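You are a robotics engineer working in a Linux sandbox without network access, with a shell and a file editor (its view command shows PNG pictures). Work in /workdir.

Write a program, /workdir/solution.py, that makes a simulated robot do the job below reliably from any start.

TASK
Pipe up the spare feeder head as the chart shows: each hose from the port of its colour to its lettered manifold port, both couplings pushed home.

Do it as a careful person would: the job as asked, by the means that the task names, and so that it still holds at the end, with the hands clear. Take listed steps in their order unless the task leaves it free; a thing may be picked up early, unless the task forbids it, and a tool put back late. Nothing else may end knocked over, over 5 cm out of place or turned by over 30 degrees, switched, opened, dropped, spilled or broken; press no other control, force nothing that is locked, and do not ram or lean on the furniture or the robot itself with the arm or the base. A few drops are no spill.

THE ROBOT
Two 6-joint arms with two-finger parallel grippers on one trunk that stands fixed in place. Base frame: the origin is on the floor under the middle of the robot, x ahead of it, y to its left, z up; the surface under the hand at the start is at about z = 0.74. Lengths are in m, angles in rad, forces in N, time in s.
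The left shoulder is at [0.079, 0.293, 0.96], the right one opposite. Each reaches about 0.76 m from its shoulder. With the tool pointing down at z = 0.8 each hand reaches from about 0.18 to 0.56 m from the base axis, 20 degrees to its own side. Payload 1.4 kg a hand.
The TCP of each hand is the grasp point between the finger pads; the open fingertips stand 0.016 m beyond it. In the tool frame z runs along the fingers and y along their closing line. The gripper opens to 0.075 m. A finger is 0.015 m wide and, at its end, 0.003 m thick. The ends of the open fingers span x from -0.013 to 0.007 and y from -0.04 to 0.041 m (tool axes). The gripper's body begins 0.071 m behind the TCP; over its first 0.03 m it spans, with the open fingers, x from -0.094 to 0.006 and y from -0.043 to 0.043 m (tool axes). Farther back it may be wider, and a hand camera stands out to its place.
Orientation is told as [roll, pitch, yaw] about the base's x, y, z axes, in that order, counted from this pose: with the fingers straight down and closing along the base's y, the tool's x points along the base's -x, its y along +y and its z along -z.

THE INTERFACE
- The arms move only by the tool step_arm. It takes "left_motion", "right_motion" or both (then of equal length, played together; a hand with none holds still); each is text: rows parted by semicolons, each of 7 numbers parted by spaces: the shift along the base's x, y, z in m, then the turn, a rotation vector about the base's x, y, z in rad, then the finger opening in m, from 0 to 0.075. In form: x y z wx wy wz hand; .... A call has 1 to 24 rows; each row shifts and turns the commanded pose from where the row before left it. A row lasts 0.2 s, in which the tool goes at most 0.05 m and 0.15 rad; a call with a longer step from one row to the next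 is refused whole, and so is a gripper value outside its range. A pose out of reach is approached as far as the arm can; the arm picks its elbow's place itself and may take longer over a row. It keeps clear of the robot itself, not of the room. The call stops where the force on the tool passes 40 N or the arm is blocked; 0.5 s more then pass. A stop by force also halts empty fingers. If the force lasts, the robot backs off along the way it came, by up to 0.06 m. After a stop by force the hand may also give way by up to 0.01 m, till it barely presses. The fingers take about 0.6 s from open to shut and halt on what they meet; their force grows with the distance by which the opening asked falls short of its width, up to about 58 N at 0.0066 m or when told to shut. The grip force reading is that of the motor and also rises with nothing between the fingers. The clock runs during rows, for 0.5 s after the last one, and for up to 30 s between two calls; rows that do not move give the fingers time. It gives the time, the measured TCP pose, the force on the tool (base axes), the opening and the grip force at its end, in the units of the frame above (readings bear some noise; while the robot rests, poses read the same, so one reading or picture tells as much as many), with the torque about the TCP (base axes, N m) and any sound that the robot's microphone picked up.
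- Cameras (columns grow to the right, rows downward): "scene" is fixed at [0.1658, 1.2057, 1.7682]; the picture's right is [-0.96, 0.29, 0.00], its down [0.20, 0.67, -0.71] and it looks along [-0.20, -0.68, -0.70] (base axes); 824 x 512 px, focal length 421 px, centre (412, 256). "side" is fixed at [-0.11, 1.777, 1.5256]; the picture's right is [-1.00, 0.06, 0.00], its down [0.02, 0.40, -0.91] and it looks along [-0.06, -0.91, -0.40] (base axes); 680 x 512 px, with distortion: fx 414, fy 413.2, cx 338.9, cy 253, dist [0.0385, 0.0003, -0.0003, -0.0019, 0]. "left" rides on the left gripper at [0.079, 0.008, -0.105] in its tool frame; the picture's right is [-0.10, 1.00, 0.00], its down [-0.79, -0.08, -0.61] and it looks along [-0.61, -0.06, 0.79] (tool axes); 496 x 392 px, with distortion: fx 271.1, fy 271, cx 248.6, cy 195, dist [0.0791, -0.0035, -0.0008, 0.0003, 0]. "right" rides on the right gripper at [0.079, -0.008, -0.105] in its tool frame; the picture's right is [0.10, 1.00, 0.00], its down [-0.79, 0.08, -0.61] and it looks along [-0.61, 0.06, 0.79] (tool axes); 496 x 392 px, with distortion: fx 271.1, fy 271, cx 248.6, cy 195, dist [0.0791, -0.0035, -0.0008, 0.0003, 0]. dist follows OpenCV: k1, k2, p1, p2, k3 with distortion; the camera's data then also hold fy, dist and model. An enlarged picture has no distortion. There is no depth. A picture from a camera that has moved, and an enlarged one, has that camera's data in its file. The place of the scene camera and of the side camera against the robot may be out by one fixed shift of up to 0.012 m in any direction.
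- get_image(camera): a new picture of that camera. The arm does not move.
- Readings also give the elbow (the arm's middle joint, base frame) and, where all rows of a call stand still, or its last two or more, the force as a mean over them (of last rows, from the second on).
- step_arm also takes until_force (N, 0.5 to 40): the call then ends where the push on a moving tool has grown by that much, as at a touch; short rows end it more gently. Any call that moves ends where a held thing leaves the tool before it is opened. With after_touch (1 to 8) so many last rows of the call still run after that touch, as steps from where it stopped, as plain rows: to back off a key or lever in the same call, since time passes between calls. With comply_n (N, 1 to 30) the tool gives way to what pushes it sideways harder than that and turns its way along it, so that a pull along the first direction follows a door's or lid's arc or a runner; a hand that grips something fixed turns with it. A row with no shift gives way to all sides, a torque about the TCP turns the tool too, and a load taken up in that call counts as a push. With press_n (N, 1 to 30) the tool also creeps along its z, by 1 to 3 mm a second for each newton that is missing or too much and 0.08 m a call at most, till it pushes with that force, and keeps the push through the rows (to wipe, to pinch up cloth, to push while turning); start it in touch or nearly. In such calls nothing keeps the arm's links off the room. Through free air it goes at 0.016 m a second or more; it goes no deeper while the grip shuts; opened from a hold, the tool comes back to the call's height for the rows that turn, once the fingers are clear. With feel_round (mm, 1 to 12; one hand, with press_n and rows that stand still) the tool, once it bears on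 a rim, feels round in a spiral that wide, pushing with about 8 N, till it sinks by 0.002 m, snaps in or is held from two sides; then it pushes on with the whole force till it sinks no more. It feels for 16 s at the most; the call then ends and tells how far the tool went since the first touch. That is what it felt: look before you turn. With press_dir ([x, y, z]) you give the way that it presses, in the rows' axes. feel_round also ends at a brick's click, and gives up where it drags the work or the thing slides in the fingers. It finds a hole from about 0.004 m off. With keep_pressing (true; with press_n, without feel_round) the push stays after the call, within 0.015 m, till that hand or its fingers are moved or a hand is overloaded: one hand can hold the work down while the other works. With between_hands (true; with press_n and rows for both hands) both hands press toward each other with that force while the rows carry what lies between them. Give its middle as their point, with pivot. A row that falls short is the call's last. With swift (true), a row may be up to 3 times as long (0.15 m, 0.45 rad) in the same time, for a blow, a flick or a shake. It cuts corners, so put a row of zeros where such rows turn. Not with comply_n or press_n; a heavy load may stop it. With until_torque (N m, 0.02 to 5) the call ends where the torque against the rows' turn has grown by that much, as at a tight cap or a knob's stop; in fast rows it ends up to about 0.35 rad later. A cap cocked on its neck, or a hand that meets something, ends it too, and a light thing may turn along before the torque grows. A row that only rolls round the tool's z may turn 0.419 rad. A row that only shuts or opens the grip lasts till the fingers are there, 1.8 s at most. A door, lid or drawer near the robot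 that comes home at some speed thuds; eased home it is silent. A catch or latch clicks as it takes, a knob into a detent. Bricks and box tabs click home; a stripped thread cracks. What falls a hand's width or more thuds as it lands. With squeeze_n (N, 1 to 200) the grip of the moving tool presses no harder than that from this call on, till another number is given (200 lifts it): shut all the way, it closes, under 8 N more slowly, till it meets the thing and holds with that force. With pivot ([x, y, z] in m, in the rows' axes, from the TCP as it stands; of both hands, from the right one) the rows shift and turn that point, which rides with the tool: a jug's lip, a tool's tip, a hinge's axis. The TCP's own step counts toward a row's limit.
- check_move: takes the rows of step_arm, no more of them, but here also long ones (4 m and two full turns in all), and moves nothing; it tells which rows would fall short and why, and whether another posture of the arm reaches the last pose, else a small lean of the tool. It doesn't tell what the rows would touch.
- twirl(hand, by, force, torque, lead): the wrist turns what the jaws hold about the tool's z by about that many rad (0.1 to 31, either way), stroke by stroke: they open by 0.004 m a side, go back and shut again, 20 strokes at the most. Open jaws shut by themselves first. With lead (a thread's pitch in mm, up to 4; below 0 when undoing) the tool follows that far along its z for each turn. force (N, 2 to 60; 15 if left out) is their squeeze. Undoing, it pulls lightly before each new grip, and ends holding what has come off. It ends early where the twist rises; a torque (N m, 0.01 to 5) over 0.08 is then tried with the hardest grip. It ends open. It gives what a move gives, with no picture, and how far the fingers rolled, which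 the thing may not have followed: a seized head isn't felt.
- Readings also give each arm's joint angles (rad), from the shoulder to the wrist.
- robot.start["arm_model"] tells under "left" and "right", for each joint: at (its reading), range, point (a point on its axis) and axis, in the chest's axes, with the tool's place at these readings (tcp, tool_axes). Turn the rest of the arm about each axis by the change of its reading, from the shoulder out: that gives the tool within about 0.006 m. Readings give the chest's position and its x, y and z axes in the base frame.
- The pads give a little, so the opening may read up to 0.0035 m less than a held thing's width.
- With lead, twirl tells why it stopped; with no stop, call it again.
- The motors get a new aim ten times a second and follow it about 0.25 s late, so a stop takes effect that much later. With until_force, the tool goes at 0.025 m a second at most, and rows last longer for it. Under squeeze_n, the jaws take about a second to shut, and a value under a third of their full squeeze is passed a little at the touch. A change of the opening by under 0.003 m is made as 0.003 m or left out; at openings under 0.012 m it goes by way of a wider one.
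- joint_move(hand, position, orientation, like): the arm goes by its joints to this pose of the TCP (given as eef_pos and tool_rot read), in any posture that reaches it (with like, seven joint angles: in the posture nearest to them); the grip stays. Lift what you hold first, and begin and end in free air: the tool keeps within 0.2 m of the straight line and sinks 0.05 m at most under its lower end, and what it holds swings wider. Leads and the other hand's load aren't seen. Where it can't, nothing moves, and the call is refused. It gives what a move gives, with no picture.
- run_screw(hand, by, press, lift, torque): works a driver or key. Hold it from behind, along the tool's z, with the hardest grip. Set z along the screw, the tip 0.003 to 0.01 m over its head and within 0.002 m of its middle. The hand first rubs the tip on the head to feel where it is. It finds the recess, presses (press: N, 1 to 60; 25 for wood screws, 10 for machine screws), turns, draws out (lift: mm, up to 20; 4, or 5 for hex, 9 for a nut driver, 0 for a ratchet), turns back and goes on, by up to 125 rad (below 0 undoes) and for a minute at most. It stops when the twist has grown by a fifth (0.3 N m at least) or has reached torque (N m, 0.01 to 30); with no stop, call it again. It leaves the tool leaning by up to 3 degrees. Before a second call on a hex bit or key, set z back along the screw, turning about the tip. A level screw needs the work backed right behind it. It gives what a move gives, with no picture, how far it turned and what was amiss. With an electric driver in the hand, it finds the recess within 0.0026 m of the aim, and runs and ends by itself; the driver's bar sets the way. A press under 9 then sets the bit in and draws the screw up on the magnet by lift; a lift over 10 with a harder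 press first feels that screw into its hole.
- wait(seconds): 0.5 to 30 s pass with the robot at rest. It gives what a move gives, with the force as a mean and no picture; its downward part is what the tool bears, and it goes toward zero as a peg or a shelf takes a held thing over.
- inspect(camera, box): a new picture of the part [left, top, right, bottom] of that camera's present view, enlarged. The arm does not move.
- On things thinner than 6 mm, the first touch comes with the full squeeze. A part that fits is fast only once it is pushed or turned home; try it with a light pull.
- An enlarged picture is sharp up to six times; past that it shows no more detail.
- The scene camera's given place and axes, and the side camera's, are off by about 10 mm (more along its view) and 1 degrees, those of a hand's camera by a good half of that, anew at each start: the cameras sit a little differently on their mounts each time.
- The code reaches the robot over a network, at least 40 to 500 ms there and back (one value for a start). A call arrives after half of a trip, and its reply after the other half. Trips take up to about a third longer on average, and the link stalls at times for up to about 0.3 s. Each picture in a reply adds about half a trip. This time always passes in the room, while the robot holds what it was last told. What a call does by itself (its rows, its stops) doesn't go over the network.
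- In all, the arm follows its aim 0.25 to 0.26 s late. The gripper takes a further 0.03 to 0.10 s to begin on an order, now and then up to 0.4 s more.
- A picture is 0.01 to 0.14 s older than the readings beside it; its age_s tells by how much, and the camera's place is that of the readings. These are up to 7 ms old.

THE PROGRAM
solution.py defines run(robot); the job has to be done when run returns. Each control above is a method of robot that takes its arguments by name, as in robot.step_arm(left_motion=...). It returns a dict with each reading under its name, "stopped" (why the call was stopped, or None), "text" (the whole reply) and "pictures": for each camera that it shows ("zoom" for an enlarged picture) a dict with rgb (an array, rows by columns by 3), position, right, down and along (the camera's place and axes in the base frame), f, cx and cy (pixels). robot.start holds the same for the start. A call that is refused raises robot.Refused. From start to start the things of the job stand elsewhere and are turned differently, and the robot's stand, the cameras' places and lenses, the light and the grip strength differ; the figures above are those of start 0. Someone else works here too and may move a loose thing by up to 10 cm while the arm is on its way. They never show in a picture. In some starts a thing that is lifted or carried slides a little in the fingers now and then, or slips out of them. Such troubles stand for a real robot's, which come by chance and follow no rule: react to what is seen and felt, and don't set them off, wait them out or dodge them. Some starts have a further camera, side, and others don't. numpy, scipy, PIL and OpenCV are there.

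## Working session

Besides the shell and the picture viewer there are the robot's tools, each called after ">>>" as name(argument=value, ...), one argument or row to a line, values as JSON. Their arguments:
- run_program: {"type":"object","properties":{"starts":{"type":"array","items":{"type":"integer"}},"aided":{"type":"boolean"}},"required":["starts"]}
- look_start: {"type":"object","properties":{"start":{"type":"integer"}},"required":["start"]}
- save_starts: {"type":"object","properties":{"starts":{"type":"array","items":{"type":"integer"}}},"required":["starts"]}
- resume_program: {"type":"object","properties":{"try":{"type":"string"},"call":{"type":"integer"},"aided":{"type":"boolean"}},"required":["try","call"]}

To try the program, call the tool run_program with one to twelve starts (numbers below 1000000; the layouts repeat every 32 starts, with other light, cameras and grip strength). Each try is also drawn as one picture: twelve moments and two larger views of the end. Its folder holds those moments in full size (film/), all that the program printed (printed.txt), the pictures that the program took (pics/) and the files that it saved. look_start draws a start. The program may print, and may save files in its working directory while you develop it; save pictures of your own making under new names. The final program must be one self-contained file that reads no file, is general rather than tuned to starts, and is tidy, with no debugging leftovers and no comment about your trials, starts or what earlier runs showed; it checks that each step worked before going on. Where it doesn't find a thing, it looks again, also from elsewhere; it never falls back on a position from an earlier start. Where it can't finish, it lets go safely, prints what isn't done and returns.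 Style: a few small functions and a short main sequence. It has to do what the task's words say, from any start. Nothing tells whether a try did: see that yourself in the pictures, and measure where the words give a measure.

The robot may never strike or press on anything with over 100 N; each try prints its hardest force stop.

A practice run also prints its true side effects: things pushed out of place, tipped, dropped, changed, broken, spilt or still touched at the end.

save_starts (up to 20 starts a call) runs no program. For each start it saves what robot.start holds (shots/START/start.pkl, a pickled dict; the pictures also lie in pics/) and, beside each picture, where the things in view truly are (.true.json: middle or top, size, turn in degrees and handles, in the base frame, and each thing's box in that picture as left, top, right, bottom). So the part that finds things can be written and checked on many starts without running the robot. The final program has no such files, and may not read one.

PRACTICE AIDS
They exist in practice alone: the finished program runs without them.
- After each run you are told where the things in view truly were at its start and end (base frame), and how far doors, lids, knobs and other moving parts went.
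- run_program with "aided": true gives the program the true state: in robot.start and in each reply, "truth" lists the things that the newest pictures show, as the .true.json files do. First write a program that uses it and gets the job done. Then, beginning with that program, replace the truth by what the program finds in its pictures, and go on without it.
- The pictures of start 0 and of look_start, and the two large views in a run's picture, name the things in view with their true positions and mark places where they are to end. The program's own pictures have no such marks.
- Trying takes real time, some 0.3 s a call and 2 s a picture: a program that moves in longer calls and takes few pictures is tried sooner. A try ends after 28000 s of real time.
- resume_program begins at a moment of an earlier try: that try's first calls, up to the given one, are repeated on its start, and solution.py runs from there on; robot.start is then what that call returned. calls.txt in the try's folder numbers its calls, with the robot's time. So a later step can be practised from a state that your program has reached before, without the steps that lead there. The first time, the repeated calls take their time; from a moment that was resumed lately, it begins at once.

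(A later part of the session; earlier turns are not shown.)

```bash
cd /workdir && cat src/p6_job.py
```

```text
# ---------------------------------------------------------------- handling a hose

STIFFNESS = np.array([300, 300, 300, 14, 14, 14])
FLEX = 0.00027
# The forces that enter a coupling into its port, and those that snap it home.
LIGHT, FIRM = [0, 3, 6, 9, 12], [15, 19, 23, 26, 26]


def give(arm, force, point):
    """The shift and turn of the aim that makes the soft joints press with this force at this point."""
    pose, pivots, axes = arm.chain(arm.joints)
    torques = (np.cross(point - pivots, force) * axes).sum(axis=1)
    return change(pose, arm.chain(arm.joints + torques / STIFFNESS)[0])


def tip_of(arm, hold):
    return place(arm.pose @ np.linalg.inv(hold), AHEAD * STEM)


def push(arm, port, hold, forces):
    """Push the held coupling, at the port or in it, with each force in turn for as long as it yields; then ease off.

    Tells whether it snapped home, and whether it went deeper than the lightest push takes it.
    """
    def go(*aims):
        nonlocal aim
        ran = arm.play([row for old, new in zip((aim, *aims), aims) for row in rows_for(new - old, 0.012)])
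        aim = aims[-1] if ran else change(start, arm.read)
        return ran

    inward, start, aim = np.r_[port[:3, 0], 0, 0, 0], arm.read, np.zeros(6)
    first = mouth = depth = seen_from(port, tip_of(arm, hold))[0]
    lead, trim, step = 0.0, np.zeros(6), 0
    arm.heard("snap")
    for _ in range(len(forces) + 10):
        force, last = forces[step], depth
        lead = max(lead, depth + 0.002 - first)
        trim[2] += 0.00025 * np.clip(arm.force[2], -4, 4)
        steady, peak = (lead * inward + trim + give(arm, part * inward[:3], tip_of(arm, hold)) for part in (min(force, 15), force))
        pressing = go(*([peak, peak + 0.001 * inward, peak + 0.002 * inward, steady] if force > 15 else [steady]))
        depth = seen_from(port, tip_of(arm, hold))[0] - FLEX * min(force, 15) * pressing
        mouth = depth if force <= 3 else mouth
        step += depth - last < 0.0015
        dbg('push', force, 'tip', (seen_from(port, tip_of(arm, hold)) * 1000).round(1), 'depth %.1f' % (depth * 1000), arm.force, pressing, 'SNAP' * ('snap' in arm.sounds))
        if "snap" in arm.sounds or step == len(forces) or (force == 12 and depth - mouth < 0.0025):
            break
    go((depth - first) * inward)
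    dbg('eased', arm.force, 'in %.1f' % (1000 * (depth - mouth)))
    return arm.heard("snap"), depth - mouth >= 0.0025


def draw_out(arm, port, force):
    """Draw the held coupling straight back from this port, which holds it with about this force."""
    pull = give(arm, -force * port[:3, 0], port[:3, 3])
    arm.play(rows_for(pull, 0.008) + rows_for(np.r_[-0.05 * port[:3, 0], 0, 0, 0], 0.006) + rows_for(-pull, 0.008))
    dbg('drawn', arm.width, arm.sounds, arm.reply['stopped'])
    arm.heard("pop")


def grip(arm, squeeze):
    """Shut the fingers; the width of what they hold."""
    arm.set_grip(0.0, squeeze_n=squeeze)
    return arm.width


def holds(arm):
    return arm.grip == 0 and arm.width > 0.002


def let_go(arm, wider=0.0):
    """Open the fingers and lift them clear, opening them this much wider on the way."""
    arm.set_grip(max(arm.width + 0.016, 0.024))
    arm.grip += wider
    arm.move(shifted(arm.pose, UP * 0.07), pace=0.025)


def feel_down(arm, tool):
    """Lower the open fingers from just over this pose till they touch; False if something keeps them well above it."""
    # The lower finger of a leaning hand rises as it shuts, and the hand has to follow it down.
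    drop = UP * 0.009 * abs(tool[2, 1])
    for _ in range(2):
        arm.play([np.r_[UP * -0.002, 0, 0, 0]] * 11, until_force=5)
        dbg('down', (change(tool, arm.pose) * [1000, 1000, 1000, 57, 57, 57]).round(1), arm.force, bool(arm.reply['stopped']))
        miss = change(tool, arm.pose)[:3] - drop
        if miss[2] < 0.008:
            break
    # If the bench is higher than was thought, what was seen on it lies nearer the camera.
    ray = tool[:3, 3] - arm.shot.eye
    shift = (0.75 * np.clip(miss[2], -0.004, 0.006) * ray / ray[2] - 0.5 * miss) * [1, 1, 0]
    return miss[2] < 0.012 and arm.play([np.r_[row, 0, 0, 0] for row in (UP * 0.005, shift, UP * -0.0035, UP * -0.002 - drop)])


def pick(bench, grasp):
    """Go down to the bench and take hold; False if the fingers find nothing or something else."""
    arm, tool, aside = grasp.arm, grasp.tool, freer_side(bench, grasp)
    squeeze, least, most = (200, 0.013, 0.019) if grasp.site.behind < BODY else (40, 0.002, 0.009)
    dbg('aside', aside, np.round(clutter_beside(bench, grasp.site), 1))
    if (arm.travel(shifted(tool, UP * 0.1 + aside), shifted(tool, UP * 0.042 + aside))
            and arm.move(shifted(tool, UP * 0.02), shifted(tool, UP * 0.011), pace=0.012)
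            and feel_down(arm, tool) and least < grip(arm, squeeze) < most):
        return True
    dbg('bad width', arm.width, arm.reply['stopped'])
    let_go(arm)
    return False


def carry_hose(grasp, stops, goal):
    """Lift a loose hose till all of it hangs free, and bring it down through these stops to this pose of the tool."""
    arm, start = grasp.arm, grasp.arm.pose
    height = max(0.56 - 0.8 * grasp.site.behind, 0.37)
    ascent = [aloft(arm, start[:3, 3], part * height, start[:3, :3]) for part in (0.3, 0.5, 0.75, 1)]
    over = aloft(arm, stops[0][:3, 3], height, stops[0][:3, :3])
    return (arm.move(shifted(start, UP * 0.04), *arm.route(*ascent, over), pace=0.03)
            and arm.move(*arm.route(*stops), goal, pace=0.025))


def carry_end(bench, arm, goal):
    """Carry the loose end of a plugged hose over the others to this pose of the tool."""
    rise = 0.06 if seen_from(bench.head, arm.pose[:3, 3])[0] < -0.03 else 0.13
    return arm.move(shifted(arm.pose, UP * rise), *arm.route(shifted(goal, UP * 0.03 - AHEAD * 0.015)), goal, pace=0.02)


def hold_in_picture(shot):
    """The tool's pose in the held coupling's frame; None if the coupling doesn't sit fit for plugging."""
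    guesses = [shot.tool @ np.linalg.inv(frame(HOLD[:3, 3] + UP * rise, about(LEFT, pitch) @ HOLD[:3, :3]))
               @ frame(axes=about(AHEAD, roll))
               for rise, pitch in ((-0.002, 0), (0.003, 0), (-0.005, -12)) for roll in (0, -9, 9, -18, 18)]
    coupling, fit = max((fit_edges(shot, guess, HELD_EDGES, [3, 0.7, 2, 3, 4, 1]) for guess in guesses), key=lambda f: f[1])
    hold = np.linalg.inv(coupling) @ shot.tool
    hold = frame(axes=turn(-AHEAD * change(HOLD, hold)[3])) @ hold
    x, _, z, _, pitch, _ = change(HOLD, hold)
    dbg('sight', 'fit %.2f' % fit, 'hold', (change(HOLD, np.linalg.inv(coupling) @ shot.tool) * [1000, 1000, 1000, 57, 57, 57]).round(1))
    return hold if fit > 0.5 and -0.01 < x < 0.0115 and z < 0.007 and -0.3 < pitch < 0.16 else None


def before(port, gap, hold=HOLD, rise=0.0):
    """The tool's pose when the held coupling's shoulder is this far from the port."""
    return port @ frame([-gap, 0, rise]) @ hold


def take_plugged(arm, port, gap=0.004):
    """Take hold of the coupling whose shoulder is this far from this port; False if there is none."""
    if holds(arm):
        arm.set_grip(0.032)
    arm.move(before(port, gap), pace=0.008)
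    dbg('regrip', tip_truth(port), arm.reply['stopped'])
    return grip(arm, 200) > 0.012


def hover(arm, port):
    """Bring the open fingers just over the coupling in this port."""
    arm.grip = 0.032
    arm.travel(shifted(before(port, 0.004), UP * 0.07), shifted(before(port, 0.004), UP * 0.02))


def line_up(arm, port, hold, rise):
    """Bring the tip of the held coupling to the port's mouth. Gives the port and the hold as they were seen, or None."""
    if not arm.move(before(port, 0.046, hold), pace=0.008) or arm.width < 0.012:
        return None
    shot = arm.zoom(place(port, -AHEAD * 0.05), 66)
    hold = hold_in_picture(shot)
    if hold is None:
        return None
    seen, fit = fit_edges(shot, port, PORT_EDGES, [1.5, 2, 2, 0, 0, 0])
    dbg('ring', '%.2f' % fit, (change(port, seen)[:3] * 1000).round(1))
    port = seen if fit > 0.6 else port
    arm.move(before(port, STEM + 0.010, hold, rise), pace=0.008)
    arm.move(before(port, STEM + 0.004, hold, rise), pace=0.003)
    dbg('at', (seen_from(port, tip_of(arm, hold)) * 1000).round(1), tip_truth(port))
    return port, hold


def insert(arm, port):
    """Enter the held coupling into the port in front of it and push it home."""
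    hold = HOLD
    for rise in (0.001, 0.0025, -0.0005, 0.001, 0.004):
        sighted = line_up(arm, port, hold, rise)
        if sighted is None:
            return False
        seen, hold = sighted
        # Fingers that are far forward on the coupling would meet the port before it is home.
        home, entered = push(arm, seen, hold, LIGHT if change(HOLD, hold)[0] > 0.007 else LIGHT + FIRM)
        if entered and not home:
            gap, hold = STEM + 0.002 - seen_from(seen, tip_of(arm, hold))[0], HOLD
            home = take_plugged(arm, seen, gap) and push(arm, seen, hold, FIRM)[0]
        if home:
            return True
        draw_out(arm, port, 5 * entered)
    return False


def press_home(arm, port):
    """Push the coupling in this port, with a new hold each time, till it goes no deeper; False if there is none."""
    hover(arm, port)
    for _ in range(3):
        if not take_plugged(arm, port):
            return False
        if not any(push(arm, port, HOLD, [23])):
            break
    return True


# ---------------------------------------------------------------- the job

class Job:
    """The hoses are piped from the middle outward, so that each loose end comes to lie clear of the plugged hoses."""
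    # Places to look at, in the head's frame.
    SURVEY = [(0.14, -0.37), (-0.06, -0.37), (-0.11, -0.16), (-0.11, 0.08), (0.16, 0), (0.14, 0.34), (-0.04, 0.36)]

    def __init__(self, arms):
        self.arms, self.plugger = arms, arms[0]
        self.pairs, self.expected, self.failed, self.tried = {}, {}, [], []

    def prepare(self):
        """Calibrate on the head, look over the bench, and read the chart and the ports' colours."""
        calibration = Calibration(self.arms)
        for arm in self.arms:
            calibration.sight_fingertips(self.use(arm))
            if arm is self.plugger:
                calibration.find_head(arm)
            calibration.sight_ports(arm)
        self.head, self.bench = calibration.head, Bench(calibration.head)
        self.ports = self.head @ frame(np.outer(PORT_Y, LEFT))
        self.places = place(self.head, [(x, y, -PORT_HEIGHT) for x, y in self.SURVEY])
        for point in self.places:
            self.overlook(point)
        lettered, coloured = read_chart(self.use(self.plugger), self.head), calibration.coloured_ports()
        middles = {colour: PORT_Y[[lettered[colour], coloured[colour]]].mean() for colour in lettered}
        centre = min(middles.values(), key=abs)
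        order = sorted(middles, key=lambda colour: (middles[colour] < centre, abs(middles[colour] - centre)))
        self.pairs = {colour: sorted((lettered[colour], coloured[colour])) for colour in order}

    def use(self, arm):
        """Get the other arm out of this one's way."""
        self.arms[arm is self.arms[0]].park()
        return arm

    def overlook(self, point):
        far = seen_from(self.head, point)[1] < -0.27 and np.linalg.norm((point - self.plugger.points[0])[:2]) > 0.57
        arm = self.use(self.arms[int(far)])
        yaw = 0.6 * heading(point - arm.points[0])
        poses = np.array([view_of(point, distance, yaw, tilt) for tilt in (0, 8, 16, 24, 32) for distance in (0.36, 0.32, 0.28)])
        arm.grip = min(arm.grip, 0.024)
        arm.travel(poses[arm.reaches(poses).argmax()])
        self.bench.see(arm.look())

    def grasp_in_view(self, colour, sides, anchored):
        bulk = self.bench.POINTS[self.bench.strands(colour) > 0.5]
        sites = [site for end in self.bench.ends(colour) for site in sites_of(end, curl(end, bulk))
                 if site.behind < NEAR_END or not anchored]
        grasp = best_grasp(self.bench, self.arms, sites, sides, self.failed, anchored)
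        if not anchored and (grasp is None or grasp.cost > 2.3):
            sites += [site for end in self.bench.stretches(colour) for site in sites_of(end, curl(end, bulk))
                      if site.behind > NEAR_END]
            grasp = best_grasp(self.bench, self.arms, sites, sides, self.failed)
        return grasp

    def find(self, colour, sides, anchored):
        """The best grasp on what is loose of this hose: looks where it should be, then elsewhere."""
        point = self.expected.pop(colour) if colour in self.expected else self.bench.where(colour)
        others = sorted(self.places, key=lambda other: np.linalg.norm(other - point))
        for point in [point, *others[:2 if anchored else None]]:
            self.overlook(point)
            grasp = self.grasp_in_view(colour, sides, anchored)
            dbg('find', colour, sides, self.bench.shot.arm.side, point, desc(grasp), tru(colour))
            if grasp:
                return grasp
        return None

    def take(self, colour, grasp, sides):
        """Look at the site from just over it, choose the grasp anew from there, and take hold."""
        arm, site = self.use(grasp.arm), grasp.site
        arm.grip = radius_and_opening(site)[1]
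        arm.travel(frame(site.pose[:3, 3], grasp.tool[:3, :3]) @ frame([0, 0, -0.12]))
        self.bench.see(arm.look())
        if site.behind < BODY:
            poses = [grip_site(pose, site.side).pose for pose in self.bench.coupling_near(colour, site.pose @ site.coupling)]
        else:
            poses = self.bench.hose_near(colour, site.pose)
        grasp = best_grasp(self.bench, [arm], [site._replace(pose=pose) for pose in poses], sides)
        dbg('close', desc(grasp))
        if grasp is None or not pick(self.bench, grasp):
            self.failed.append(site.pose[:3, 3])
            return None
        dbg('picked', arm.width, tru(colour))
        self.bench.forget(colour)
        self.failed = []
        return grasp

    def plug(self, index):
        if not insert(self.plugger, self.ports[index]):
            return False
        let_go(self.plugger)
        self.bench.plugged.add(index)
        return True

    def release(self, colour, grasp, arrived):
        """Let go of a hose; if it is still held after a move that was stopped, first put it back."""
        arm = grasp.arm
        if holds(arm) and not arrived:
            arm.travel(shifted(grasp.tool, UP * 0.005))
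        dbg('set down', arrived, arm.width, str(arm.reply['stopped'])[:100], tru(colour))
        self.expected[colour] = np.r_[arm.pose[:2, 3], BENCH]
        let_go(arm, wider=0.03 * arrived)

    def transfer(self, colour, grasp, sides):
        """Lay the held hose where an end of one of these sides can be taken for plugging."""
        spot, wanted = spot_for_hose(self.bench, grasp, self.plugger, sides, self.tried)
        self.tried.append(spot[:3, 3])
        arrived = holds(grasp.arm) and carry_hose(grasp, descent(grasp, spot), shifted(spot @ hold_of(grasp), UP * 0.005))
        self.release(colour, grasp, arrived)
        if arrived:
            self.expected[colour] = place(wanted, -AHEAD * 0.04)

    def landings(self, colour):
        """The landings for the ends that are good to begin with; the right end (1) goes to the right port."""
        options = {side: landing(self.bench, self.ports[index], side, self.tried)
                   for side, index in zip((-1, 1), self.pairs[colour])}
        least = min(cost for cost, _, _ in options.values())
        dbg('landings', {side: (round(float(o[0]), 2), float(o[1])) for side, o in options.items()})
        return {side: option for side, option in options.items() if option[0] < least + 0.1 + 0.01 * len(self.tried)}

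    def first_end(self, colour):
        """Plug in one end of a loose hose, or lay the hose where that can be done. False if it isn't to be had."""
        landings = self.landings(colour)
        grasp = self.find(colour, list(landings), False)
        if grasp is None:
            return False
        grasp = self.take(colour, grasp, list(landings))
        if grasp and grasp.plugs:
            index, (_, spread, spot) = self.pairs[colour][int(grasp.site.side > 0)], landings[grasp.site.side]
            self.tried.append(spot[:3, 3])
            dbg('spread', spread, spot[:2, 3])
            port = self.ports[index]
            if carry_hose(grasp, descent(grasp, port, spread, 0.06), before(port, 0.06)) and self.plug(index):
                self.expected[colour] = spot[:3, 3] + LEFT * grasp.site.side * 0.04
                return True
        if grasp:
            self.transfer(colour, grasp, list(landings))
        return True

    def second_end(self, colour, first, second):
        """Plug in the loose end of a hose, or lay it where that can be done. False if it isn't to be had."""
        grasp = self.find(colour, [-1, 1], True)
        if grasp is None:
            return False
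        self.expected[colour] = grasp.site.pose[:3, 3]
        grasp = self.take(colour, grasp, [-1, 1])
        if grasp is None or grasp.plugs and carry_end(self.bench, grasp.arm, before(self.ports[second], 0.06)) and self.plug(second):
            return True
        spot = spot_for_end(self.bench, grasp, self.plugger, self.ports[first], np.sign(first - second), self.tried)
        self.tried.append(spot[:3, 3])
        goal = grasp.arm.nearest(shifted(spot @ hold_of(grasp), UP * 0.005))
        self.release(colour, grasp, holds(grasp.arm) and carry_end(self.bench, grasp.arm, goal))
        return True

    def start_over(self, colour, first, second):
        """Draw the plugged end out again, and lay the hose down afresh."""
        arm, port = self.use(self.plugger), self.ports[first]
        site = grip_site(port @ frame([-0.06, 0, HALF_WIDTH - PORT_HEIGHT]), np.sign(first - second))
        hover(arm, port)
        if take_plugged(arm, port):
            draw_out(arm, port, 10)
        dbg('unplugged', arm.width, arm.reply.get('heard'), arm.reply['stopped'])
        self.bench.plugged.discard(first)
        self.bench.forget(colour)
        self.transfer(colour, Grasp(0, arm, site, site.pose @ tool_on(HALF_WIDTH), False), list(self.landings(colour)))

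    def connect(self, colour):
        """Go on with a hose until both its ends are in, it can't be had, or the attempts are used up."""
        self.failed, self.tried, relaid = [], [], 0
        for _ in range(18):
            first, second = sorted(self.pairs[colour], key=lambda index: index not in self.bench.plugged)
            if second in self.bench.plugged:
                return
            if first not in self.bench.plugged:
                relaid = 0
                if not self.first_end(colour):
                    return
            elif relaid < 4 and self.second_end(colour, first, second):
                relaid += 1
            else:
                self.start_over(colour, first, second)

    def popped(self):
        """Whether a coupling was heard to come out of its port."""
        return any([arm.heard("pop") for arm in self.arms])

    def secure(self):
        """Push every coupling once more, as work on the other hoses may have drawn it out."""
        arm = self.use(self.plugger)
        for _ in range(3):
            for index in sorted(self.bench.plugged):
                if not press_home(arm, self.ports[index]):
                    self.bench.plugged.discard(index)
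                let_go(arm)
                dbg('secured', index, index in self.bench.plugged, tip_truth(self.ports[index]))
            if not self.popped():
                return

    def undone(self):
        """The colours of the hoses that aren't in at both ends, in the order of work."""
        if not self.pairs:
            return [*HUES, "white"]
        return [colour for colour, pair in self.pairs.items() if set(pair) - self.bench.plugged]

    def pipe_up(self):
        """Connect hose after hose; one that doesn't get done is tried again after the others."""
        setbacks = dict.fromkeys(self.pairs, 0)
        for _ in range(14):
            colour = min(self.undone(), key=setbacks.get, default=None)
            if colour is None or setbacks[colour] == 3:
                return
            self.connect(colour)
            setbacks[colour] += colour in self.undone()
            if self.popped() or not self.undone():
                self.secure()


def withdraw(arm):
    """Lower and let go of anything that is still held, and move the hand clear."""
    if holds(arm):
        arm.play([np.r_[UP * -0.01, 0, 0, 0]] * int((arm.pose[2, 3] - BENCH) / 0.01), until_force=10)
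        let_go(arm)
    arm.park()


def run(robot):
    job = Job([Arm(robot, "left"), Arm(robot, "right")])
    _LAST['job'] = job
    try:
        job.prepare()
        job.pipe_up()
    except (Failure, robot.Refused) as trouble:
        print("Stopped:", trouble)
    for arm in job.arms:
        withdraw(arm)
    print("Not done: the hoses " + ", ".join(job.undone()) if job.undone() else "All five hoses are piped up.")
```

```bash
cd /workdir && cat src/p2_head.py src/p3_fit.py
```

```text
# ---------------------------------------------------------------- colours

# Hue in degrees and saturation of each colour, after dividing by the bench's own colour.
HUES = {"red": (0, 1.1), "yellow": (43, 0.72), "green": (136, 0.52), "blue": (-133, 0.7)}


def light_and_chroma(image):
    light = image.mean(axis=-1) + 0.03
    red, green, blue = np.moveaxis(image, -1, 0) / light
    return light, (2 * red - green - blue) / 6 ** 0.5 + 1j * (green - blue) / 2 ** 0.5


def share(colour, image, ground=1.0):
    """How much of this colour each pixel holds, from 0 to 1. In the image the bench is (1, 1, 1)."""
    light, chroma = light_and_chroma(image)
    if colour == "white":
        return np.float32(np.clip((light / ground - 1.1) / 0.35, 0, 1) * np.clip((0.3 - abs(chroma)) / 0.12, 0, 1))
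    hue, full = HUES[colour]
    chroma = chroma * np.exp(-1j * np.radians(hue))
    return np.float32(np.clip(1.4 * (chroma.real - 1.8 * abs(chroma.imag)) / full - 0.1, 0, 1))


def bench_colour(shot):
    """The colour of the bare bench in this picture: its known tint, as bright as it shows here."""
    pixels = shot.rgb[:len(shot.rgb) // 2:3, ::3].reshape(-1, 3) / shot.arm.tint
    light = pixels.mean(axis=1)
    plain = np.linalg.norm(pixels - light[:, None], axis=1) < 0.055 * light
    return np.float32(shot.arm.tint * np.median(light[plain] if plain.mean() > 0.05 else light))


# ---------------------------------------------------------------- the head, and calibration on it

# The head's frame has its origin in the middle manifold port, x into the ports and y to the left.
PORT_Y = np.array([185, 140, 90, 45, 0, -45, -90, -140, -185, -230]) / 1000
PORT_HEIGHT = 0.040
MANIFOLD = [2, 3, 4, 5, 6]
COLOURED = [0, 1, 7, 8, 9]
FACE_STEP = 0.0005


def ports(head):
    return place(head, np.outer(PORT_Y, LEFT))


def disc(radius):
    """A round kernel with a soft edge; the radius is in pixels."""
    span = np.arange(-15, 16)
    return np.clip(radius + 0.5 - np.hypot(*np.meshgrid(span, span)), 0, 1).astype(np.float32)


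def holes(shot, head, ys, zs):
    """Pixels of the dark, round holes that show in this part of the head's face."""
    light = shot.sample(place(head, grid(zs, ys)[..., ::-1])).max(axis=2)
    core, rim = disc(0.0046 / FACE_STEP), disc(0.007 / FACE_STEP)
    match = cv2.filter2D(light, -1, (rim - core) / (rim - core).sum() - core / core.sum())
    soft = cv2.GaussianBlur(light, (0, 0), 1.5)
    peaks = (match == cv2.dilate(match, np.ones((21, 21)))) & (match > 4)
    circle = about(UP, np.arange(0, 360, 15))[:, :2, 0].T / FACE_STEP
    found = []
    for row, col in np.argwhere(peaks[20:-20, 20:-20]) + 20:
        inner, outer = (soft[tuple(np.rint(circle * radius + [[row], [col]]).astype(int))] for radius in (0.002, 0.009))
        if outer.min() > 1.45 * inner.max() + 4 and outer.max() < 1.6 * outer.min():
            fine = [(a - c) / (2 * (a - 2 * b + c)) * FACE_STEP
                    for a, b, c in (match[row - 1:row + 2, col], match[row, col - 1:col + 2])]
            found.append(shot.pixels(place(head, [0, ys[col] + fine[1], zs[row] + fine[0]])))
    return found


def ring_colours(shot, spots, radius):
    """The colour on a circle round each of these points of the head's face."""
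    return np.median(shot.sample(spots[:, None] + radius * about(AHEAD, np.arange(0, 360, 15)) @ UP), axis=1)


def match_row(shot, pixels):
    """Match holes to the row of ports: a score, the head's pose, and the pixel of each port that shows."""
    spots = shot.on_level(pixels, BENCH + PORT_HEIGHT)
    ring, beyond = ring_colours(shot, spots, 0.013), ring_colours(shot, spots, 0.0175)
    ringed = np.linalg.norm(ring - beyond, axis=1) > 0.12 * np.linalg.norm(beyond, axis=1)
    unlike = np.isin(np.arange(len(PORT_Y)), MANIFOLD)[:, None] == ringed
    spots = spots[:, 0] + 1j * spots[:, 1]
    one, other, left, right = np.int32(combinations(*[range(len(spots))] * 2, *[range(len(PORT_Y))] * 2)).T
    along = (spots[one] - spots[other]) / np.maximum(PORT_Y[left] - PORT_Y[right], 1e-9)
    middle = spots[one] - along * PORT_Y[left]
    gaps = abs((middle[:, None] + along[:, None] * PORT_Y)[..., None] - spots) + unlike
    scores = np.exp(-(gaps.min(axis=2) / 0.005) ** 2).sum(axis=1) * (abs(abs(along) - 1) < 0.12) * (along.imag > 0.8)
    best = scores.argmax()
    head = frame([middle[best].real, middle[best].imag, BENCH + PORT_HEIGHT], turn(UP * np.angle(along[best] / 1j)))
    return scores[best], head, {i: pixels[gap.argmin()] for i, gap in enumerate(gaps[best]) if gap.min() < 0.007}


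def search_head(shot):
    """Look for the row of ports anywhere in a picture whose camera may be well askew."""
    pixels, matches, askew = [], [(0, None, {})], copy(shot)
    for ahead in (0.14, 0.18, 0.22, 0.27, 0.33):
        wall = frame([shot.eye[0] + ahead, shot.eye[1], BENCH + PORT_HEIGHT])
        for pixel in holes(shot, wall, np.arange(-0.36, 0.36, FACE_STEP), np.arange(-0.09, 0.08, FACE_STEP)):
            if all(np.linalg.norm(pixel - other) > 8 for other in pixels):
                pixels.append(pixel)
    for error in combinations(range(-12, 13, 4), range(-12, 13, 4), [0]) if pixels else []:
        askew.pose = frame(shot.eye, turn(np.radians(error)) @ shot.pose[:3, :3])
        matches.append(match_row(askew, np.array(pixels)))
    _, head, seen = max(matches, key=lambda match: match[0])
    return (head, seen) if len(seen) >= 5 and 0 < len(set(seen) & set(MANIFOLD)) < len(seen) else (None, {})


def ports_near(shot, head, within):
    """The pixel of each port that shows within this distance of where it is expected."""
    span = np.arange(-within - 0.011, within + 0.011, FACE_STEP)
    found = {index: holes(shot, head, span + y, span) for index, y in enumerate(PORT_Y)}
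    return {index: pixels[0] for index, pixels in found.items() if len(pixels) == 1}


# The corners of the open fingertips that stand out farthest in the hand's picture, in tool axes.
TIP_CORNERS = np.array([[0.0065, -0.0391, 0.0148], [0.0065, 0.0391, 0.0148]])


def fingertip_pixels(opened, shut):
    """The two open fingertips, from two pictures of the same place; None if they don't stand out."""
    ratio = np.divide(*(cv2.GaussianBlur(shot.rgb.max(axis=2) + 1, (0, 0), 0.8) for shot in (opened, shut)))
    ratio /= np.median(ratio)
    cover = np.clip((0.95 - ratio) / (0.95 - np.percentile(ratio, 3)), 0, 1)
    _, labels, sizes, _ = cv2.connectedComponentsWithStats(
        cv2.morphologyEx(np.uint8(cover > 0.45), cv2.MORPH_OPEN, np.ones((3, 3))))
    tips = []
    for label in 1 + np.argsort(sizes[1:, cv2.CC_STAT_AREA])[-2:]:
        rows, cols = np.nonzero(labels == label)
        top = max(rows.min(), 3)
        col = cols[rows < top + 4].mean()
        tips.append([col, top + 2.5 - cover[top - 3:top + 3, int(col):int(col) + 2].mean(axis=1).sum()])
    tips, expected = np.array(sorted(tips)), opened.pixels(place(opened.tool_read, TIP_CORNERS), opened.read)
    return tips if len(tips) == 2 and np.abs(tips - expected).max() < 0.2 * opened.focal[0] else None


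def whitening(shot, points):
    """Weighs the misses of these points' pixels, given that each joint has a little play."""
    _, pivots, axes = shot.arm.chain(shot.joints)
    base = shot.pixels(points)
    slopes = np.array([(shot.pixels(points - 1e-4 * np.cross(axis, points - pivot)) - base).ravel() / 1e-4
                       for pivot, axis in zip(pivots, axes)])
    slopes *= np.radians([0.1, 0.1, 0.1, 0.15, 0.2, 0.15])[:, None]
    return np.linalg.inv(np.linalg.cholesky(slopes.T @ slopes + np.eye(base.size) * (0.001 * shot.focal[0]) ** 2))


class Calibration:
    """Fits the head's pose, and each arm's joint offsets and camera mount, to what was seen."""
    SPREAD = np.r_[np.radians([1, 1, 1, 2.5, 2.5, 2.5]), 0.005, 0.005, 0.009, np.radians([0.5, 0.5, 0.5, 0.3])]
    # Views of the ports: y along the head, distance, yaw, tilt, roll.
    VIEWS = {"left": [(0.08, 0.22, 0, 35, 0), (0, 0.28, 0, 35, 45), (-0.1, 0.28, -25, 35, -50), (-0.15, 0.22, 0, 33, 0),
                      (0.1, 0.26, -35, 20, 0), (0, 0.3, 0, 25, 0), (0.1, 0.25, 0, 30, -40), (-0.1, 0.25, -30, 30, 20)],
             "right": [(-0.12, 0.24, 0, 33, 0), (-0.12, 0.29, 10, 25, 0), (-0.14, 0.27, 10, 35, 45),
                       (-0.14, 0.27, 10, 35, -45), (-0.17, 0.24, 40, 25, 0), (-0.06, 0.26, 25, 35, 0),
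                       (-0.17, 0.22, 0, 25, 0), (-0.1, 0.28, 30, 30, 30)]}

    def __init__(self, arms):
        self.arms, self.head = arms, None
        self.sightings, self.tips = [], []

    def misfit(self, values):
        self.head = frame(values[:3], turn(UP * values[3]))
        errors = values[4:].reshape(len(self.arms), -1)
        for arm, error in zip(self.arms, errors):
            arm.offsets, arm.mount, arm.play_angle = error[:6], error[6:12], error[12]
        misses = [(errors / self.SPREAD).ravel(), [(values[2] - BENCH - PORT_HEIGHT) / 0.0004]]
        for shot, indices, pixels, weight in self.sightings:
            shot.update()
            misses.append(weight @ (shot.pixels(ports(self.head)[indices]) - pixels).ravel())
        for shot, pixels in self.tips:
            miss = shot.pixels(place(shot.tool_read, TIP_CORNERS), shot.read @ nudge(shot.arm.mount)) - pixels
            misses.append(miss.ravel() / shot.focal[0] / 0.001)
        return np.concatenate(misses)

    def fit(self):
        start = np.r_[self.head[:3, 3], change(frame(), self.head)[5],
                      np.ravel([np.r_[arm.offsets, arm.mount, arm.play_angle] for arm in self.arms])]
        self.misfit(least_squares(self.misfit, start, x_scale=0.01, max_nfev=12).x)

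    def add(self, shot, seen):
        """Take in the ports seen in a picture, but for those that don't fit. False if too few do."""
        while len(seen) >= 4:
            indices, pixels = list(seen), np.array(list(seen.values()))
            self.sightings.append((shot, indices, pixels, whitening(shot, ports(self.head)[indices])))
            self.fit()
            misses = np.linalg.norm(shot.pixels(ports(self.head)[indices]) - pixels, axis=1)
            dbg('sighting', shot.arm.side, indices, misses.max().round(1))
            if misses.max() < 5:
                return True
            self.sightings.pop()
            del seen[indices[misses.argmax()]]
        self.fit()
        return False

    def sight_fingertips(self, arm):
        """Find the fingertips in the hand's picture, and the bench's tint behind them."""
        for y in (0.09, 0.0, 0.18):
            arm.grip = WIDE
            arm.travel(frame([0.30, y + 0.06 * arm.sign, 0.87], FINGERS_DOWN))
            opened = arm.look([115, 50, 385, 215])
            arm.set_grip(0.0)
            tips = fingertip_pixels(opened, arm.look([115, 50, 385, 215]))
            if tips is not None:
                self.tips.append((opened, tips))
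                colour = np.median(opened.rgb.reshape(-1, 3), axis=0)
                arm.tint = colour / colour.mean()
                return
        raise Failure("the %s camera doesn't show the fingertips" % arm.side)

    def find_head(self, arm):
        for y, tilt in ((0.19, 25), (0.05, 25), (0.33, 25), (0.15, 40), (-0.1, 30)):
            arm.travel(frame([0.32, y, 0.95], hand_axes(0, tilt)))
            shot = arm.look()
            self.head, seen = search_head(shot)
            if seen and self.add(shot, seen):
                return
        raise Failure("the feeder head wasn't found")

    def sight_ports(self, arm):
        good = 0
        for y, *view in self.VIEWS[arm.side]:
            arm.travel(view_of(place(self.head, LEFT * y), *view))
            shot = arm.look()
            good += self.add(shot, ports_near(shot, self.head, 0.015) if good > 1 else search_head(shot)[1])
            if good == 5:
                break
        if good < 3:
            raise Failure("the %s camera doesn't show the ports" % arm.side)

    def coloured_ports(self):
        """The port of each colour."""
        rings = {index: [] for index in COLOURED}
        for shot, indices, *_ in self.sightings:
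            for index, ring in zip(indices, ring_colours(shot, ports(self.head)[indices], 0.012) / bench_colour(shot)):
                rings.get(index, []).append(ring)
        rings = np.array([np.median(ring or [np.ones(3)], axis=0) for ring in rings.values()])
        found = {colour: COLOURED[share(colour, rings).argmax()] for colour in HUES if share(colour, rings).max() > 0.3}
        rest = set(COLOURED) - set(found.values())
        if len(rest) > 1:
            raise Failure("the ports' colours can't be told apart")
        return {**found, "white": rest.pop()}


def chart_rows(shot, head):
    """The colours of the chart's bars from row A down to row E; None if they don't all show."""
    sheet = head @ frame([0.33, 0, 0.09], about(LEFT, -55) @ FINGERS_DOWN)
    image = shot.sample(place(sheet, grid(np.arange(-0.2, 0.2, 0.001), np.arange(0.3, -0.3, -0.001)))) / bench_colour(shot)
    light, chroma = light_and_chroma(image)
    paper = cv2.morphologyEx(np.uint8((light > 1.3) & (abs(chroma) < 0.3)), cv2.MORPH_CLOSE, np.ones((30, 1)))
    starts = {}
    for colour in HUES:
        bars = cv2.morphologyEx(np.uint8(share(colour, image) * paper > 0.4), cv2.MORPH_OPEN, np.ones((3, 25)))
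        count, labels, sizes, _ = cv2.connectedComponentsWithStats(bars)
        if count < 2:
            return None
        rows, cols = np.nonzero(labels == 1 + sizes[1:, cv2.CC_STAT_AREA].argmax())
        starts[colour] = np.array([rows[cols < cols.min() + 5].mean(), cols.min()])
    order = sorted(starts, key=lambda colour: starts[colour][0])
    steps = np.diff([starts[colour][0] for colour in order])
    row, col = np.int32(2 * starts[order[0]] - starts[order[1]])
    letter_above = np.mean(light[row - 8:row + 8, col - 22:col - 6] < 0.9) > 0.5
    order.insert(steps.argmax() + 1 if steps.max() > 1.5 * steps.min() else 0 if letter_above else 4, "white")
    dbg('chart', starts, letter_above)
    return order if np.ptp([col for _, col in starts.values()]) < 0.8 * steps.sum() else None


def read_chart(arm, head):
    """The manifold port of each colour."""
    for yaw, tilt in ((0, 42), (-15, 42), (15, 50)):
        arm.travel(view_of(place(head, [0.3, 0, 0.03]), 0.47, yaw, tilt))
        order = chart_rows(arm.look(), head)
        if order:
            return dict(zip(order, MANIFOLD))
    raise Failure("the chart can't be read")


# ---------------------------------------------------------------- shapes, and fitting them to pictures

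# A coupling's frame has its origin in the shoulder that meets the port, and x along the stem.
STEM, BODY, FERRULE, HALF_WIDTH = 0.014, 0.028, 0.008, 0.008
HOSE_LENGTH, HOSE_RADIUS = 0.43, 0.0033
FRONT = about(AHEAD, np.arange(22.5, 360, 45)) @ LEFT * HALF_WIDTH / 0.924
REAR = FRONT - AHEAD * BODY

# Boxes in the head's frame: the base plate, the port blocks, and the gauge and nozzles on them.
HEAD_BOXES = np.array([[[-0.006, -0.255, -0.04], [0.07, 0.21, -0.032]], [[0, -0.25, -0.04], [0.05, 0.205, 0.026]],
                       [[0.04, -0.021, -0.04], [0.066, 0.021, 0.053]]]
                      + [[[0.02, y - 0.014, -0.04], [0.06, y + 0.014, 0.053]] for y in PORT_Y[COLOURED]])
PLUGGED_BOX = np.array([[-0.05, -0.01, -0.01], [0, 0.01, 0.01]])


def finger_corners(width):
    """The corners of each finger at this opening, in tool axes."""
    side = np.array([[x, width / 2 + y, z] for x, thick, z in (
        (0.007, 0.003, 0.015), (-0.005, 0.003, 0.015), (0.007, 0.028, -0.058), (-0.086, 0.028, -0.058)) for y in (0, thick)])
    return np.array([side, side * [1, -1, 1]])


def pieces(corners, parts):
    """A line through these corners, cut into short pieces: (start, end) for each."""
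    corners = np.asarray(corners, float)
    steps = np.linspace(0, len(corners) - 1, (len(corners) - 1) * parts + 1)
    points = np.transpose([np.interp(steps, np.arange(len(corners)), column) for column in corners.T])
    return np.stack([points[:-1], points[1:]], axis=1)


def arc(x, radius, half_angle, count):
    """Pieces of a circle round the x axis, to both sides of its top."""
    return pieces(AHEAD * x + about(AHEAD, np.linspace(-half_angle, half_angle, count + 1)) @ UP * radius, 1)


HELD_EDGES = np.concatenate([pieces(FRONT[:4], 4), pieces(REAR[:4], 4), pieces(REAR[4:6], 3), pieces(REAR[6:], 3),
                             pieces([FRONT[1], REAR[1]], 3), pieces([FRONT[2], REAR[2]], 3),
                             arc(-BODY, 0.0055, 80, 6), arc(-BODY - FERRULE, 0.0045, 100, 8)])
PORT_EDGES = np.concatenate([arc(0, 0.0075, 150, 16), arc(0, 0.0044, 180, 16)])


def outline(shot, coupling):
    """The edges of a coupling's body that stand out against what is behind it."""
    corners = np.vstack([FRONT, REAR])
    hull = cv2.convexHull(np.float32(shot.pixels(place(coupling, corners))), returnPoints=False).ravel()
    return np.concatenate([pieces(ends, 1 + int(np.linalg.norm(ends[1] - ends[0]) / 0.005))
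                           for ends in corners[np.c_[hull, np.roll(hull, 1)]]])


def fit_edges(shot, pose, edges, spread, image=None):
    """Shift and turn a pose, by about spread (mm, degrees), till its edges lie on the picture's; and how well they do."""
    image = np.sqrt(shot.rgb) if image is None else image
    spread = np.r_[np.divide(spread[:3], 1000), np.radians(spread[3:])] + 1e-7
    random, reach, total = np.random.default_rng(0), 90, np.zeros(6)
    for scale in (1.0, 0.25):
        def middles(six):
            return shot.pixels(place(pose @ nudge(total + six), edges.mean(axis=1)))
        ends = shot.pixels(place(pose @ nudge(total), edges))
        normals = unit(ends[:, 1] - ends[:, 0] + 1e-9)[:, ::-1] * [1, -1]
        slopes = np.array([((middles(1e-4 * step) - middles(0 * step)) * normals).sum(axis=1) / 1e-4 for step in np.eye(6)])
        across = np.arange(-reach, reach + 1)[:, None] * normals[:, None]
        profiles = np.mean([cv2.remap(image, np.float32(across + (ends[:, :1] * (1 - t) + ends[:, 1:] * t)), None,
                                      cv2.INTER_LINEAR, borderMode=cv2.BORDER_REPLICATE)
                            for t in np.linspace(0.1, 0.9, 7)], axis=0).reshape(len(edges), 2 * reach + 1, -1)
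        contrast = np.linalg.norm(gaussian_filter1d(profiles, 1.3, axis=1, order=1), axis=2)
        contrast = contrast / (contrast + 0.25)
        tries = random.normal(size=(8000, 6)) * spread * scale
        for blur in np.geomspace(3 * scale + 0.5, 0.5, 12):
            at = np.clip(tries @ slopes + reach, 0, 2 * reach) + np.arange(len(edges)) * (2 * reach + 1)
            flat = gaussian_filter1d(contrast, blur, axis=1).ravel()
            fits = np.interp(at, np.arange(len(flat)), flat).mean(axis=1)
            order = np.argsort(0.002 * (((total + tries) / spread) ** 2).sum(axis=1) - fits)
            best, fit = tries[order[0]], fits[order[0]]
            one, two, three = tries[order[random.integers(60, size=(3, 800))]]
            tries = np.vstack([tries[order[:60]], one + 0.5 * (two - three)])
        total = total + best
    return pose @ nudge(total), fit
```

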